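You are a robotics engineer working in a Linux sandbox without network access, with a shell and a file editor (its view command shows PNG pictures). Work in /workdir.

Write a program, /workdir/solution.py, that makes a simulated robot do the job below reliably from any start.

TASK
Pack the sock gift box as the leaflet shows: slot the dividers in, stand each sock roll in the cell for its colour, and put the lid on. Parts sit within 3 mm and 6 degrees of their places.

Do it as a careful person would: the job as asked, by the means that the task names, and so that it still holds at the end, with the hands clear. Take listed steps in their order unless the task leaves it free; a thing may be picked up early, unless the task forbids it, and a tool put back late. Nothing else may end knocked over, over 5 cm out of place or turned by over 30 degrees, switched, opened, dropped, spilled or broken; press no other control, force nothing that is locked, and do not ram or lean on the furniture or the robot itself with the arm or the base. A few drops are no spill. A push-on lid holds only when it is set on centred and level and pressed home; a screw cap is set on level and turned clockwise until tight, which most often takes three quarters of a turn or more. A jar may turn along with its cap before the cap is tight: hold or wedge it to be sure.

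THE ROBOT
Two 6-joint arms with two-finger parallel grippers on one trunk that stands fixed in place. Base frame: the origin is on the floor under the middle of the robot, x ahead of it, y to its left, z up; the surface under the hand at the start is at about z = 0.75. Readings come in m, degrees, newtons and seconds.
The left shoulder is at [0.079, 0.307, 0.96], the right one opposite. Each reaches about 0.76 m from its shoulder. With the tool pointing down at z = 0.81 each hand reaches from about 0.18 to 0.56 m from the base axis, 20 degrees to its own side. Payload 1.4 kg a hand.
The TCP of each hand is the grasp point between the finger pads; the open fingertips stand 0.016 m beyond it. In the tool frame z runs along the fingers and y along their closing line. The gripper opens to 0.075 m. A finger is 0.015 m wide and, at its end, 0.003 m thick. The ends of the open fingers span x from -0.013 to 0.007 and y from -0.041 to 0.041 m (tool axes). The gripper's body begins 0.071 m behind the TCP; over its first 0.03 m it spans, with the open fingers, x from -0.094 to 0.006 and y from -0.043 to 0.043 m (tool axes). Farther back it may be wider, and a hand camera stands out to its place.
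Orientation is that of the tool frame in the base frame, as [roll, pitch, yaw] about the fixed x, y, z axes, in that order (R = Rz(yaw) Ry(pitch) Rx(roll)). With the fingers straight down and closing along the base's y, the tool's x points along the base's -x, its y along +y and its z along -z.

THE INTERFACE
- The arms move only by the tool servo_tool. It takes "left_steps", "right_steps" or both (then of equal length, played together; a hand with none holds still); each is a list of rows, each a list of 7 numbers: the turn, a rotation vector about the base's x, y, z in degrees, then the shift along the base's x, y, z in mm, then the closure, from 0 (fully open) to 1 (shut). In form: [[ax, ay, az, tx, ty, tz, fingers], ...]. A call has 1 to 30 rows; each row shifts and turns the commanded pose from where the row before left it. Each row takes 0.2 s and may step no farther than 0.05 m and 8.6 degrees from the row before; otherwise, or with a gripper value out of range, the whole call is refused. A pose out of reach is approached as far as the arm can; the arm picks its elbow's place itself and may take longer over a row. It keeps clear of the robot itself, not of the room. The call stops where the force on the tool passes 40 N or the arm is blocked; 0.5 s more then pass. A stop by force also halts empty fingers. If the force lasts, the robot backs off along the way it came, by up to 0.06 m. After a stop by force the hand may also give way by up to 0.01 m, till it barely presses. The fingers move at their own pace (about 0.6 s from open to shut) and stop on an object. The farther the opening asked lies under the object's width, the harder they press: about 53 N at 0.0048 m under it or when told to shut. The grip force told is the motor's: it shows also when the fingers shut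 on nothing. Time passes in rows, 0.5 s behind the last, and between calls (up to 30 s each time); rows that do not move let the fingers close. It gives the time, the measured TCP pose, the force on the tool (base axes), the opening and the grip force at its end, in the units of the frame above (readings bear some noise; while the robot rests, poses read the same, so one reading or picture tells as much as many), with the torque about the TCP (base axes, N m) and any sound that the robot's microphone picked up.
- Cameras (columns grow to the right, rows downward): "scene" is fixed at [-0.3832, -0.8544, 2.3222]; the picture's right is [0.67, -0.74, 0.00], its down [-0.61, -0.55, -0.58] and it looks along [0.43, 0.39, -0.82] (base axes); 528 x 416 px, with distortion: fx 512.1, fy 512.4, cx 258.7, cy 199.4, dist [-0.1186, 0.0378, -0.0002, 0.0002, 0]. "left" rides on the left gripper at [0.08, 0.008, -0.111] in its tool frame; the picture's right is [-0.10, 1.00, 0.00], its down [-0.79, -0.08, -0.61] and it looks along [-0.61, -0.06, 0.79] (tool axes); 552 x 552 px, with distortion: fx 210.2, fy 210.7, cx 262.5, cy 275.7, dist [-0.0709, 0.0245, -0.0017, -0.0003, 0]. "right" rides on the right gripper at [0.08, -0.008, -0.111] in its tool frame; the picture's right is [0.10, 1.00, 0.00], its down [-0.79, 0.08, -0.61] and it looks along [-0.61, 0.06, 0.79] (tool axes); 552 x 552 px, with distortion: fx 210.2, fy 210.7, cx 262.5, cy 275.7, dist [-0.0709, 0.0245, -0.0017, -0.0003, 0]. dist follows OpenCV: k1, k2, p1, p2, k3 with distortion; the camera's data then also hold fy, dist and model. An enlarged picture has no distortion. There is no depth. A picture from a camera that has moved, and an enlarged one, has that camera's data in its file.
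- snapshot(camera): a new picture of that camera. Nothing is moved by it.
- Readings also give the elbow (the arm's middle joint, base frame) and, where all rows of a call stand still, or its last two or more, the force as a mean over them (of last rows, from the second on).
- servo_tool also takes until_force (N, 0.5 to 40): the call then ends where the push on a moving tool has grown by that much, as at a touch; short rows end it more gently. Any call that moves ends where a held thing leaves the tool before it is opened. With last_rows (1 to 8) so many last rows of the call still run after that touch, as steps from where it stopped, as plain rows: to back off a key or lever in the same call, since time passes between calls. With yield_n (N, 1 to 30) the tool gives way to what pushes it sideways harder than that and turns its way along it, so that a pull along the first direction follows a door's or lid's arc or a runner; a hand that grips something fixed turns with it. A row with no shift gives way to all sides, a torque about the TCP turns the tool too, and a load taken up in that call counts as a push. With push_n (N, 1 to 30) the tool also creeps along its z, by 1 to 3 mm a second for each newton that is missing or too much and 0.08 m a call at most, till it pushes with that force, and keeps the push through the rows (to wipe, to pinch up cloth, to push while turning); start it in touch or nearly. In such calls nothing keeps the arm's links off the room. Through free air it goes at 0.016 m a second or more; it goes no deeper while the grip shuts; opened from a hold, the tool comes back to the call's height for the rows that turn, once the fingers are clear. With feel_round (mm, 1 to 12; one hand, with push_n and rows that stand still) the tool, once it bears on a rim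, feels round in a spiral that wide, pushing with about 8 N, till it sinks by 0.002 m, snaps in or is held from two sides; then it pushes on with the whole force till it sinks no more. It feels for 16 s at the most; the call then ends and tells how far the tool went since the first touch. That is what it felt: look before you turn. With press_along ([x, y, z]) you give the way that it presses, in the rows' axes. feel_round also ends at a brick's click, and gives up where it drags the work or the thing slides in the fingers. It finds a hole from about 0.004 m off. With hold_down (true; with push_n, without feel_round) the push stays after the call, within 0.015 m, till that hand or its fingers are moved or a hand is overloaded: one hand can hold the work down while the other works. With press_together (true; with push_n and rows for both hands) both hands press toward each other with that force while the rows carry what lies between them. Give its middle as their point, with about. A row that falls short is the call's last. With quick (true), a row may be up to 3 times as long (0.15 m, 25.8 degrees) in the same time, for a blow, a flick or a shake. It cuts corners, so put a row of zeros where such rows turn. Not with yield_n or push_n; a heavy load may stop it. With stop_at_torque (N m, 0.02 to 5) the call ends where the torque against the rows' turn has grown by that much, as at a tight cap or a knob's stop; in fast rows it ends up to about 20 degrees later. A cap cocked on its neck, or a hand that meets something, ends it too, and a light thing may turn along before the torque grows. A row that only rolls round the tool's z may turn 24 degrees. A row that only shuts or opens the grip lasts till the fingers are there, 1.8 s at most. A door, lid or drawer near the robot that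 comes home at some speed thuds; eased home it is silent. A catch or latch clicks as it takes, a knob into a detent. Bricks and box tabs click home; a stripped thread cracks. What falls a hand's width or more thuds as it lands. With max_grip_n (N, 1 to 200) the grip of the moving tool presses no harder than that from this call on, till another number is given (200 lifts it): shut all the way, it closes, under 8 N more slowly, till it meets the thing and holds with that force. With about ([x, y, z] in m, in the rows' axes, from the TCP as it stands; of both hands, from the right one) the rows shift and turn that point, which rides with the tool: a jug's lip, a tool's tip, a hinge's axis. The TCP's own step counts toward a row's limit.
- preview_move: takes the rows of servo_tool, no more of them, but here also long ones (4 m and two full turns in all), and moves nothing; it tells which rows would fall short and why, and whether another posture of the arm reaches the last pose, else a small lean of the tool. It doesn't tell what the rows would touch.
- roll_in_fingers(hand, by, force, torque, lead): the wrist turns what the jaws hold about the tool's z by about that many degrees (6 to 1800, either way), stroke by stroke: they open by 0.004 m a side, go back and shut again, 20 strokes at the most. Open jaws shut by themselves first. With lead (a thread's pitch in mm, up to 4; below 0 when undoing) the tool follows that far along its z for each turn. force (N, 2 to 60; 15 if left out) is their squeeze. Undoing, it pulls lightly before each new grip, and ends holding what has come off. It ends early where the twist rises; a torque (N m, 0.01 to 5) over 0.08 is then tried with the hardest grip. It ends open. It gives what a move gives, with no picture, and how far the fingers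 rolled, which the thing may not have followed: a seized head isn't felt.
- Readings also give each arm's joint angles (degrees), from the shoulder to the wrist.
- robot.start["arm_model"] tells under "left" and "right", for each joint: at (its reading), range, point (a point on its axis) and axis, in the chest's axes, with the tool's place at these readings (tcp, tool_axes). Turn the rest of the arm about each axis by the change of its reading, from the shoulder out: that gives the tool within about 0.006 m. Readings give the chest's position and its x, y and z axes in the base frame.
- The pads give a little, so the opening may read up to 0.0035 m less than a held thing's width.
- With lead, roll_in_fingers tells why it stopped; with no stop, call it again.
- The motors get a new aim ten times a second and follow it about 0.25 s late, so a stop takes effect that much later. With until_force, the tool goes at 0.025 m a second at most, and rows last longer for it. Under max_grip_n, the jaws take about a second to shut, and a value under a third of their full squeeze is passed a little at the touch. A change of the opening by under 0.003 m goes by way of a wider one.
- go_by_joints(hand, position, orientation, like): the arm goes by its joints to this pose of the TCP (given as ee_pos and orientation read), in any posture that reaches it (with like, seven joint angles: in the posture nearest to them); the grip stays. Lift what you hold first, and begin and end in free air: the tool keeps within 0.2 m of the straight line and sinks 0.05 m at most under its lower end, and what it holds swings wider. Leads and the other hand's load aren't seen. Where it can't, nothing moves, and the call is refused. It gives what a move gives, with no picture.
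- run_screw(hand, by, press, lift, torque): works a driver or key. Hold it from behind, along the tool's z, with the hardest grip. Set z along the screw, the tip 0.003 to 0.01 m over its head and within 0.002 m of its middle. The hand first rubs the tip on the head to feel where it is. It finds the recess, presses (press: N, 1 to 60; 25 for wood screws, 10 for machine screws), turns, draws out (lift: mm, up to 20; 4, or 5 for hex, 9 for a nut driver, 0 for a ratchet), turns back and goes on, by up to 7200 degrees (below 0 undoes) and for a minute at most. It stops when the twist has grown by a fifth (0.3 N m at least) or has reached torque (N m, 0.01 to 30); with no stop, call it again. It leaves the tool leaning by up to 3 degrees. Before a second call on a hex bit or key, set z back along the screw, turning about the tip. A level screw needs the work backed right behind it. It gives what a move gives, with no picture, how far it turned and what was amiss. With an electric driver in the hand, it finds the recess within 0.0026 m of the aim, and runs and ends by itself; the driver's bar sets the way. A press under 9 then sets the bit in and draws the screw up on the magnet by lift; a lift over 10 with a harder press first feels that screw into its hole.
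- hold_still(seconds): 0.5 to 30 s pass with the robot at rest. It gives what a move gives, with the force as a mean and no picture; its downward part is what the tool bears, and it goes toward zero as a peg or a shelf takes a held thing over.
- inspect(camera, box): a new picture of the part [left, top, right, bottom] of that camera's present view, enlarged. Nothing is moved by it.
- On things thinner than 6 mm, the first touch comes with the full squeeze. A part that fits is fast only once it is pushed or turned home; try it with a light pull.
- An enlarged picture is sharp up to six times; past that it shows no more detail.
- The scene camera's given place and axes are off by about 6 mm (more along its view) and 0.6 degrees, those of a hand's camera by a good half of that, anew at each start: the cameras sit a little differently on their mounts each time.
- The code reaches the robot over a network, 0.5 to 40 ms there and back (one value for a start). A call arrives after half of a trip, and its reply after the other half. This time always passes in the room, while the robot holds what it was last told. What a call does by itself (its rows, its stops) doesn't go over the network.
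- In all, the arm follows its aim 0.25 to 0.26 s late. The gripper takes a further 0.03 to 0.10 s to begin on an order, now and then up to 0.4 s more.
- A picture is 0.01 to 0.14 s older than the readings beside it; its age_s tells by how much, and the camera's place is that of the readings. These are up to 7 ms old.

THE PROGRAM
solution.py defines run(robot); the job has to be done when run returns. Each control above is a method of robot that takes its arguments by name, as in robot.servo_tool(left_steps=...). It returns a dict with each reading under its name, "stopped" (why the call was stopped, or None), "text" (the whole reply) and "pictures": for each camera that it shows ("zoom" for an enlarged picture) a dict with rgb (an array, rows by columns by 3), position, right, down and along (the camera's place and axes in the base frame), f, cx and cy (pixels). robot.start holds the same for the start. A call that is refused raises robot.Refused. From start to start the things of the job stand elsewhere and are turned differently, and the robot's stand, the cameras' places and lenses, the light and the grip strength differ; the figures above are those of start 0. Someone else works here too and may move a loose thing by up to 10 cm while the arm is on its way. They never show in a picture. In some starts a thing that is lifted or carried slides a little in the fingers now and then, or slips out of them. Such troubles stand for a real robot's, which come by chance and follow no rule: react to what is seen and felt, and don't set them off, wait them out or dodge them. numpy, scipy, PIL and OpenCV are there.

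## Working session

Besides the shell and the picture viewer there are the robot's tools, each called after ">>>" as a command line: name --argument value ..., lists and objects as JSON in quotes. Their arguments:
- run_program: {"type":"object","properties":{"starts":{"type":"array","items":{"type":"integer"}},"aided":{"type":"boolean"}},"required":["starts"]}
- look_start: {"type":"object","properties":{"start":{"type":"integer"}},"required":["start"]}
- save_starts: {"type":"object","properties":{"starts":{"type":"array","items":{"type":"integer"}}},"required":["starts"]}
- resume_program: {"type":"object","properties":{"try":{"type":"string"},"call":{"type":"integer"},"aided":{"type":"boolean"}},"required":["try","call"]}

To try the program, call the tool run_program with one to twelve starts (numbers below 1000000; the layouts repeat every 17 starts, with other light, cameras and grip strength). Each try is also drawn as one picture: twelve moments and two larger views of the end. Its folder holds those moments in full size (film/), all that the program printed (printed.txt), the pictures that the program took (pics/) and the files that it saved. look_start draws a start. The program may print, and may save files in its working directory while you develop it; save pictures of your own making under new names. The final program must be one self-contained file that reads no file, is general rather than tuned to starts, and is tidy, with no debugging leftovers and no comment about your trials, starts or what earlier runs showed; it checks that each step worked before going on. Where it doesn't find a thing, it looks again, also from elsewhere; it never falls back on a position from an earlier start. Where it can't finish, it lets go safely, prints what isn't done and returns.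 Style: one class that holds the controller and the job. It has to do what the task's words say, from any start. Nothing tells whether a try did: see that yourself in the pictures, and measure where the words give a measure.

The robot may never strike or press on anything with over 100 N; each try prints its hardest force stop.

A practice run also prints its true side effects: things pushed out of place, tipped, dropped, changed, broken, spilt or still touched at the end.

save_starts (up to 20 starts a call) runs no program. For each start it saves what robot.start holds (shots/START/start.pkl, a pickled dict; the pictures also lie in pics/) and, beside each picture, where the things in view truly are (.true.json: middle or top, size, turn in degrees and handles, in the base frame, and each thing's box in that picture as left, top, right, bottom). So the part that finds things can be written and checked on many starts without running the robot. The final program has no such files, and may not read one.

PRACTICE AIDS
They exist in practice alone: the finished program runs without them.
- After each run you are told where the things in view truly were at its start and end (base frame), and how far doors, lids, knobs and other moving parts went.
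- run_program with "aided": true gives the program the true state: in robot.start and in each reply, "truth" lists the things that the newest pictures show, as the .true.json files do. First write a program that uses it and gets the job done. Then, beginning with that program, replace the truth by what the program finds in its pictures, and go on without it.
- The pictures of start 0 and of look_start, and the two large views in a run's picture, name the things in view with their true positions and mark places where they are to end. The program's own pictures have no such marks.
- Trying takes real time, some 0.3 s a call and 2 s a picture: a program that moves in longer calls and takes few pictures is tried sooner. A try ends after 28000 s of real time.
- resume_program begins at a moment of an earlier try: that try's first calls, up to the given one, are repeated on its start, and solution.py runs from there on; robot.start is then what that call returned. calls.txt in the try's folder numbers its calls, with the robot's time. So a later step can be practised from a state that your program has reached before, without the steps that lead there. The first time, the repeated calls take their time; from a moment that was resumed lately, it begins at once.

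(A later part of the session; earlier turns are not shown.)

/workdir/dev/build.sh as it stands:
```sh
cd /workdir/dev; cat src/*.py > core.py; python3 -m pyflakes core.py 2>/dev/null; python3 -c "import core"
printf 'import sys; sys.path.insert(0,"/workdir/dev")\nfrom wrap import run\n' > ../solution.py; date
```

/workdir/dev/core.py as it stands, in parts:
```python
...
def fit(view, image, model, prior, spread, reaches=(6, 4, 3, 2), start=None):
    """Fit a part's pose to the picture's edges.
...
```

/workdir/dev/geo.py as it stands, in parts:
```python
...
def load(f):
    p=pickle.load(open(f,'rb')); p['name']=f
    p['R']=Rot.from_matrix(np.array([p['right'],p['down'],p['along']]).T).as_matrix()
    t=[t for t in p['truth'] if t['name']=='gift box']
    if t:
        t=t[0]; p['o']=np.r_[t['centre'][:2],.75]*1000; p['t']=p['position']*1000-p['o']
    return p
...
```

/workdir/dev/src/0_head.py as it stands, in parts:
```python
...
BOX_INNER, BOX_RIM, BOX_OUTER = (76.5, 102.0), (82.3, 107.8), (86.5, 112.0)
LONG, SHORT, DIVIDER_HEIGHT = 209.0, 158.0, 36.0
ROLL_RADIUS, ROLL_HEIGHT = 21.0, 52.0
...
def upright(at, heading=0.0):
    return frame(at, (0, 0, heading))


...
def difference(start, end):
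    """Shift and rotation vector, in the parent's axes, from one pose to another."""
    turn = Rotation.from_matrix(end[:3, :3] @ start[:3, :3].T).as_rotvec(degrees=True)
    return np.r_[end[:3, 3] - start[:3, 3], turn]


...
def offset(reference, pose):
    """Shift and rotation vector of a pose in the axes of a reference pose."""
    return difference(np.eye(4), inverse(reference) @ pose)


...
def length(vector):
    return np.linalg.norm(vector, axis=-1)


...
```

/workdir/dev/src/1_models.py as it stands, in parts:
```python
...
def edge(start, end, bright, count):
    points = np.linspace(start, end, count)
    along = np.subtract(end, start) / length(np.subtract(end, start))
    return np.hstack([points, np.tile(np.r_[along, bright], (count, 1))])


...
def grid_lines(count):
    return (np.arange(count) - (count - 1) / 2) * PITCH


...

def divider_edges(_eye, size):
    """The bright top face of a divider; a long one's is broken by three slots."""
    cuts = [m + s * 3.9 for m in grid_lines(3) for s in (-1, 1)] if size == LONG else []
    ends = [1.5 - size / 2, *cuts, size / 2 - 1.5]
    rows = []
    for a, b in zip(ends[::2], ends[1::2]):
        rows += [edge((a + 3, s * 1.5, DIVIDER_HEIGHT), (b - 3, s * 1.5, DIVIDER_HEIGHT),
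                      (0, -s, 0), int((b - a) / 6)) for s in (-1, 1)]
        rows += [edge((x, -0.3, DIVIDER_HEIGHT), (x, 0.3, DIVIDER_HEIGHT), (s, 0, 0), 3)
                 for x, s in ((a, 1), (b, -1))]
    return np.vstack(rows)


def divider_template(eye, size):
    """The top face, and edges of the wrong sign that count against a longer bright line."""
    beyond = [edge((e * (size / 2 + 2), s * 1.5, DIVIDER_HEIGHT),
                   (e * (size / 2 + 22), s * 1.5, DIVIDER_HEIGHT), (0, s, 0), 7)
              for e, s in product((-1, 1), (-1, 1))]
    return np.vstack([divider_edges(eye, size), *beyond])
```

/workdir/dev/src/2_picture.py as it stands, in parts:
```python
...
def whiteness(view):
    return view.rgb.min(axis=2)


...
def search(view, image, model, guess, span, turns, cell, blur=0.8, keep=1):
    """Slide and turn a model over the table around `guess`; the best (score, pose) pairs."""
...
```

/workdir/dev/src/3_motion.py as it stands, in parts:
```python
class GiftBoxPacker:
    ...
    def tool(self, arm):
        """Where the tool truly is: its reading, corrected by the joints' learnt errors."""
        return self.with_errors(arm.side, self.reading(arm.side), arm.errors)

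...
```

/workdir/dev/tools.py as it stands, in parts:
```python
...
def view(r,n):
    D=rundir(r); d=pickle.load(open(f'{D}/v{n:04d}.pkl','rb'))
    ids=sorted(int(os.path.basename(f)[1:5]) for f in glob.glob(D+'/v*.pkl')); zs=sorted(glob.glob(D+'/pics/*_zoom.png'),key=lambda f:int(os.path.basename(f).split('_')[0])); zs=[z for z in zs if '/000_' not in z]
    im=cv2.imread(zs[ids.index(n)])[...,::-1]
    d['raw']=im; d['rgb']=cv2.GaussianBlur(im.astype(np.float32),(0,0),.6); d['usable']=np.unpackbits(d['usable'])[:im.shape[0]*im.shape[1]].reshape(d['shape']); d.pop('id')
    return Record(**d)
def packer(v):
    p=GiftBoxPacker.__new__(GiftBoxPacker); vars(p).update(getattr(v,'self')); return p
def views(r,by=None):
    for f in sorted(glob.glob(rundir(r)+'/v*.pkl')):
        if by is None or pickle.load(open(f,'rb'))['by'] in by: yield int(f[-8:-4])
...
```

View /workdir/dev/a.png

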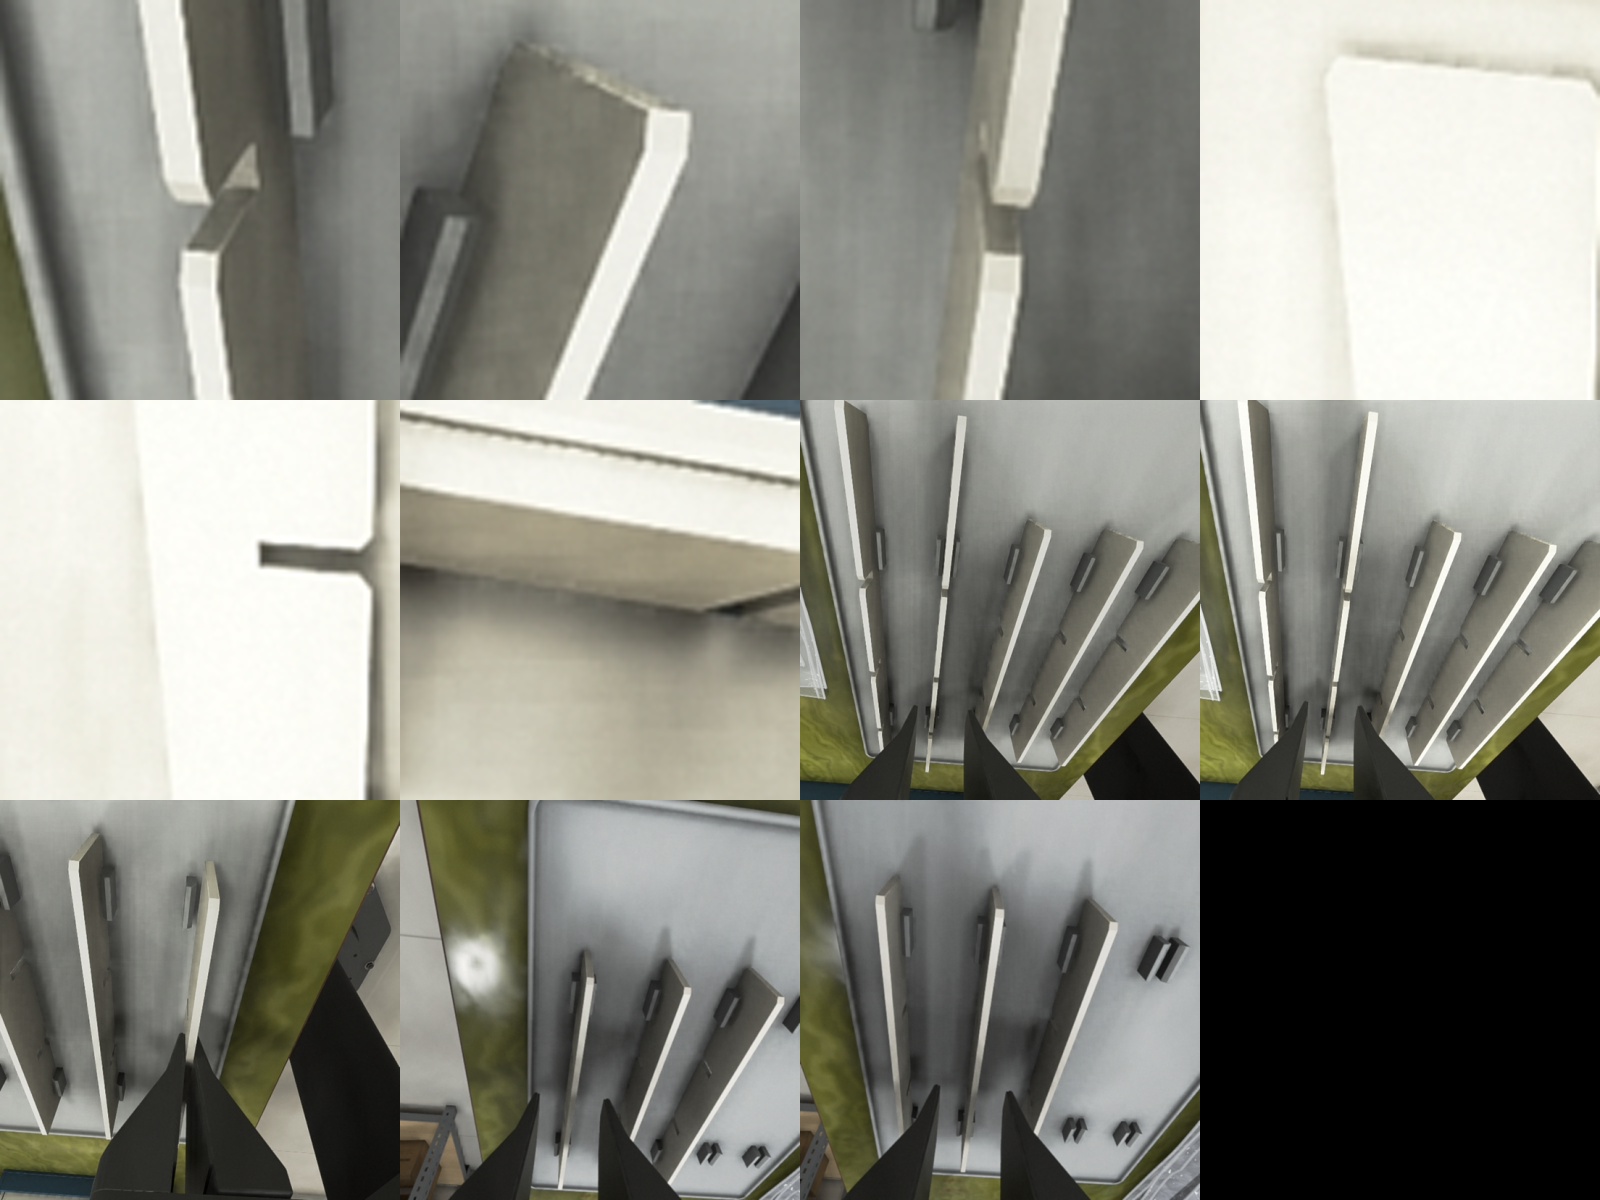

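```bash
cd /workdir/dev; python3 - <<'E'
s=open('src/1_models.py').read()
a=s.index("def divider_edges"); b=s.index("def divider_template")
s=s[:a]+'''def divider_spans(size):
    """The stretches of a divider's top; a long one's is broken by three slots."""
    cuts = [m + s * 1.9 for m in grid_lines(3) for s in (-1, 1)] if size == LONG else []
    return np.reshape([-size / 2, *cuts, size / 2], (-1, 2))


def divider_ends(eye, size):
    """Where those stretches end: at the foot of their chamfers, if these face the eye."""
    rows = []
    for span in divider_spans(size):
        for x, s in zip(span, (1, -1)):
            faces = eye[2] - DIVIDER_HEIGHT > s * (eye[0] - x)
            x, z = (x, DIVIDER_HEIGHT - CHAMFER) if faces else (x + s * CHAMFER, DIVIDER_HEIGHT)
            rows.append(edge((x, -0.5, z), (x, 0.5, z), (s, 0, 0), 3))
    return np.vstack(rows)


def divider_edges(eye, size):
    """The bright top face of a divider."""
    sides = [edge((a + 5, s * 1.5, DIVIDER_HEIGHT), (b - 5, s * 1.5, DIVIDER_HEIGHT),
                  (0, -s, 0), int((b - a) / 6)) for a, b in divider_spans(size) for s in (-1, 1)]
    return np.vstack([divider_ends(eye, size), *sides])


'''+s[b:]
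open('src/1_models.py','w').write(s)
s=open('src/0_head.py').read()
s=s.replace("LONG, SHORT, DIVIDER_HEIGHT = 209.0, 158.0, 36.0","LONG, SHORT, DIVIDER_HEIGHT, CHAMFER = 209.0, 158.0, 36.0, 2.3")
open('src/0_head.py','w').write(s)
E
bash build.sh; cat > t.py <<'E'
from tools import *
L=[]
for r in ('007_start0','007_start13','007_start5','007_start8'):
    for n in views(r,['take_divider']):
        v=view(r,n); p=packer(v); t=p.tool(p.right)
        T=[x for x in v.truth if 'divider' in x['name']]; x=min(T,key=lambda x:length(np.array(x['centre'][:2])*1000-t[:2,3]))
        size=LONG if 'long' in x['name'] else SHORT; g=upright(np.array(x['centre'])*1000-(0,0,18),90); im=whiteness(v)
        sc,pose=search(v,im,partial(divider_template,size=size),g,(16,16),np.arange(-4,4.1,.5),1.0,blur=.9)[0]
        f=fit(v,im,partial(divider_edges,size=size),pose,(4,4,2,.05,.3,2),(4,3,2))
        print(r[4:],n,int(size),round(sc,2),round(f.support,2),f.count,offset(g,f.pose)[[0,1,2,5]].round(1))
for n in views('007_start13',['take_divider','find_dividers']): print(n,end=' ')
E
python3 t.py
```

```text
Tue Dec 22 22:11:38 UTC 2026
start0 16 209 0.43 0.94 74 [-2.7 -3.4  3.7 -0.6]
start0 19 209 0.38 0.95 75 [-1.8 -4.3  3.7 -0.3]
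start0 22 209 0.4 0.95 75 [-0.8 -4.8  4.1 -0.2]
start0 25 209 0.41 0.96 78 [-1.4 -4.3  3.7 -0.3]
start0 61 209 0.39 0.95 75 [-3.2 -5.   5.1 -0.3]
start0 63 209 0.36 0.91 72 [-2.5 -5.3  5.  -0.1]
start0 89 158 0.38 0.91 53 [-1.8 -2.9  1.1 -0.2]
start0 92 158 0.33 0.84 49 [-1.9 -2.9  1.6 -0.2]
start0 94 158 0.38 0.86 50 [-1.  -4.   1.1  0. ]
start0 96 158 0.37 0.86 50 [-5.3 -4.2  1.  -0. ]
start0 99 158 0.35 0.88 51 [-2.  -3.6  1.6 -0.1]
start13 16 209 0.49 0.94 74 [-5.5 12.4  2.4 -0.6]
start13 19 209 0.42 0.94 72 [-4.5 11.8  2.4 -0.5]
start13 46 209 0.25 0.65 53 [-9.8  9.4  2.2 -0.4]
start13 52 209 0.17 0.45 38 [-10.7   8.4  -0.   -0.5]
start13 58 209 0.21 0.63 51 [-10.3   8.7   1.9  -0.4]
start5 16 158 0.34 0.8 37 [-13.   16.6   0.5   2.2]
start5 19 209 0.24 0.68 51 [-14.   17.    0.1   2.3]
start5 41 209 0.22 0.38 19 [-1.8 -4.  -0.5  2.5]
start5 44 209 0.21 0.4 18 [ 3.1 -4.7 -0.6  2.1]
start5 72 158 0.4 1.0 46 [  4.8 -16.7   0.1   2.2]
start5 74 158 0.38 0.92 36 [  4.  -16.2   0.2   2.1]
start5 76 158 0.37 0.92 34 [  4.  -16.   -0.1   2.2]
start5 127 158 0.14 0.9 27 [-13.1 -18.9   0.7   1.7]
start5 129 158 0.15 0.17 10 [11.5 15.5 -0.2 -2.9]
start5 132 158 0.11 0.16 9 [16.4 15.4 -0.1 -2.6]
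start5 167 158 0.13 0.09 4 [-15.9   2.5   0.3  -3.1]
start5 170 158 0.13 0.04 1 [ -6.3 -11.   -0.1   3.6]
start8 16 209 0.47 0.94 75 [-0.2  2.9  2.5 -0.4]
start8 19 209 0.44 0.95 75 [ 0.9  2.2  2.5 -0.2]
start8 44 158 0.48 0.92 47 [15.   2.   0.7 -0.6]
start8 46 209 0.44 0.91 72 [1.7 1.1 3.  0.1]
start8 49 209 0.41 0.95 75 [2.3 0.8 3.2 0.1]
start8 75 158 0.41 0.93 54 [ 0.4  4.2  2.  -0.2]
start8 78 158 0.36 0.88 51 [-0.9  3.   0.7  0. ]
start8 100 158 0.41 0.83 48 [ 1.   2.6  0.6 -0.3]
start8 103 158 0.4 0.91 53 [-0.8  2.3  1.6 -0. ]
start8 166 158 0.38 0.92 45 [-7.   5.2 -0.6  0.3]
start8 168 158 0.47 0.85 45 [16.   4.1  0.  -0.2]
start8 171 158 0.4 0.93 54 [ 0.2  4.2  1.2 -0.1]
start8 174 158 0.39 0.93 54 [-1.7  5.   0.8 -0.3]
start8 177 158 0.37 0.76 44 [16.   4.6 -0.1 -0.4]
start8 180 158 0.4 0.76 44 [16.   4.7 -0.1 -0.4]
start8 183 158 0.36 0.91 53 [ 0.   4.1  1.5 -0.1]
start8 185 158 0.45 0.91 48 [-16.8   3.9   0.6  -0.6]
16 19 46 52 58 
```

```bash
cd /workdir/dev; cat > t.py <<'E'
from tools import *
np.set_printoptions(precision=1)
for s in (0,5,8):
    D=pickle.load(open(f'../runs/008_start{s}/moves.pkl','rb'))
    for k in range(3):
        d=D[40*k:40*k+40]; e=np.array([difference(x[1],x[2]) for x in d]); F=np.array([x[4] for x in d])
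        print(s,k,'lag',e[:,:3].min(0),e[:,:3].max(0),'F',F.min(0),F.max(0),np.polyfit(e[:,2],F[:,2],1).round(2).tolist(),np.corrcoef(e[:,2],F[:,2])[0,1].round(2))
D=pickle.load(open(f'../runs/009_start8/moves.pkl','rb'))
print([(round(difference(x[1],x[2])[2]),x[3][2]) for x in D[:30]])
E
python3 t.py; ./lg 007_start0 50 58 -v | grep -v TRUE| cut -c1-120;  ./lg 007_start0 78 86 -v | cut -c1-120; python3 tools.py 007_start13 2 .8 46 52
```

```text
0 0 lag [-1.4 -2.4 -4. ] [2.2 1.3 2.2] F [-2.  -1.7 -1. ] [3.  2.7 1.4] [-0.01, -0.04] -0.03
0 1 lag [-2.5 -2.2 -5.4] [1.9 1.3 3.6] F [-4.8 -0.7 -1.9] [2.5 1.4 1. ] [0.04, -0.17] 0.16
0 2 lag [-2.9 -2.2 -2.2] [2.9 2.6 3.1] F [-2.9 -1.1 -1.4] [2.5 1.2 1. ] [0.15, -0.21] 0.39
5 0 lag [-2.  -3.4 -3.7] [2.3 1.7 3.9] F [-3.4 -2.8 -2. ] [2.5 1.7 0.8] [0.02, -0.19] 0.09
5 1 lag [-2.  -3.2 -3.9] [2.6 1.1 5.3] F [-4.8 -0.8 -1.2] [3.5 1.  1.7] [-0.03, 0.07] -0.12
5 2 lag [-3.2 -1.9 -1.8] [3.2 1.7 3.9] F [-1.9 -1.4 -1.1] [2.3 0.9 1.5] [0.24, 0.03] 0.58
8 0 lag [-2.3 -1.7 -4.3] [2.4 1.7 2.3] F [-2.2 -1.8 -1. ] [1.9 2.1 1. ] [0.02, -0.04] 0.08
8 1 lag [-2.3 -2.4 -5.4] [1.4 1.5 3.2] F [-4.2 -1.5 -1.5] [4.1 2.  1. ] [0.02, -0.04] 0.11
8 2 lag [-3.1 -1.6 -2.5] [2.3 1.3 2.6] F [-1.9 -1.6 -1. ] [2.7 1.5 1.1] [0.12, 0.0] 0.34
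[(-7, -0.7), (-5, -0.9), (-3, 0.3), (-3, 0.0), (-1, -0.5), (-1, 0.2), (0, 0.4), (1, 0.6), (2, -0.5), (3, 0.3), (2, -0.9), (-5, -1.6), (-4, -0.1), (-3, 0.2), (-2, 0.1), (-2, 0.7), (0, 0.7), (0, 0.6), (0, 0.6), (0, 0.0), (-1, 0.4), (0, 0.2), (0, 0.0), (0, 0.3), (-7, -0.3), (-2, 0.2), (0, 0.9), (2, 1.4), (1, 1.0), (1, 1.2)]
 box [0.4 -0.6 0.5 -0. 0.2 -0.1] sup 0.99 140 
#50 align [0.2 0.7 40.9 0. -0. 0.] 0.76 
 #51 t60.6 r n5 d [0.3 -0.7 -13.8] at [414.5 -190.7 813.] F [-2.5,-0.8,0.3] op 2.2 g 53.2 
 box [-1. 0.1 -0.3 -0.1 0.3 0.] sup 0.99 134 
#52 down 28.0 [-0.9 0.5 31.6 -0.3 -0.1 0.] 
 #53 t62.4 r n6 d [-1. 0.2 -16.9] at [413.9 -190.1 797.2] F [0.0,-0.8,0.4] op 2.2 g 53.1 
 box [-0.4 0.8 0.4 -0. 0.2 0.] sup 0.97 111 
#54 down 12 [-0.9 0.3 15.4 -0.5 -0.1 0.1] 
 #55 t64.0 r n5 d [-0.6 0.7 -12.5] at [414.9 -189.7 784.7] F [0.7,0.3,2.3] op 2.2 g 53.3 
 box [0.3 -0. 0.4 -0.1 0.1 0.1] sup 0.95 95 
#56 down -1 [-0.6 -0.4 2.9 -0.1 -0. 0.] 
 #57 t65.0 r n1 d [0. 0. 0.] at [414.9 -189.7 784.6] F [0.7,-0.6,-0.1] op 12.2 g 0.0 
 #58 t66.6 r n5 d [1. -0.4 43.9] at [413.8 -190.6 821.9] F [-0.4,0.0,-0.6] op 12.2 g 0.0 
#58 >> slot_divider 209.0 1 -25.5 
#58 plan 9.19 170.0 -90.17 90.0 
#58 >> take_divider right 209.0 . 
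 box [0. 0.1 -0. 0.2 -0.2 -0.] sup 0.97 143 
#78 align [-0.6 0.4 41.1 0.1 0.2 0.1] 0.69 
 #79 t99.4 r n5 d [-0.2 0.2 -14.] at [365.3 -187.9 819.8] F [-0.5,0.4,4.0] op 2.2 g 52.6 
 #79 TRUE long [366,-201,809] y90 t1 
 box [0.1 -0.6 -0.3 0.2 -0.1 -0.1] sup 0.96 137 
#80 down 28.0 [1.3 -1.8 38.7 -0.8 0.4 0.1] 
 #81 t101.3 r n6 d [-0. -0.6 -16.3] at [365.3 -188.3 817.8] F [-3.5,1.9,14.1] op 2.2 g 53.5 
 #81 TRUE long [365,-201,807] y90 t1 
 box [0.5 -0.8 -0.8 0.1 -0.1 -0.1] sup 0.96 136 
#82 down 12 [1.5 -1.5 37.3 -1. 0.8 0.2] 
 #83 t102.9 r n5 d [0.3 -0.8 -13.6] at [365.6 -188.4 801.5] F [-2.3,2.3,12.0] op 2.2 g 53.1 
 #83 TRUE gift box [391,-202,771] y-90 t0; long [416,-202,772] y90 t0; long [366,-202,794] y90 t8 
 box [1.3 -2. -0.6 0.2 -0.3 -0.3] sup 0.97 119 
#84 down -1 [3.2 -0.6 21.1 -0.7 0.9 0.3] 
 #85 t103.9 r n1 d [0. 0. 0.] at [365.4 -188. 782.7] F [0.6,1.8,1.1] op 12.2 g 0.1 
 #85 TRUE long [417,-202,772] y90 t0 
 #86 t105.5 r n5 d [1.7 2.3 43.2] at [363. -188. 820.9] F [0.5,0.4,-0.2] op 12.2 g 0.0 
#86 >> slot_divider 158.0 0 0.0 
#86 plan 9.51 170.0 -90.42 -0.0 
#86 >> take_divider right 158.0 . 
```

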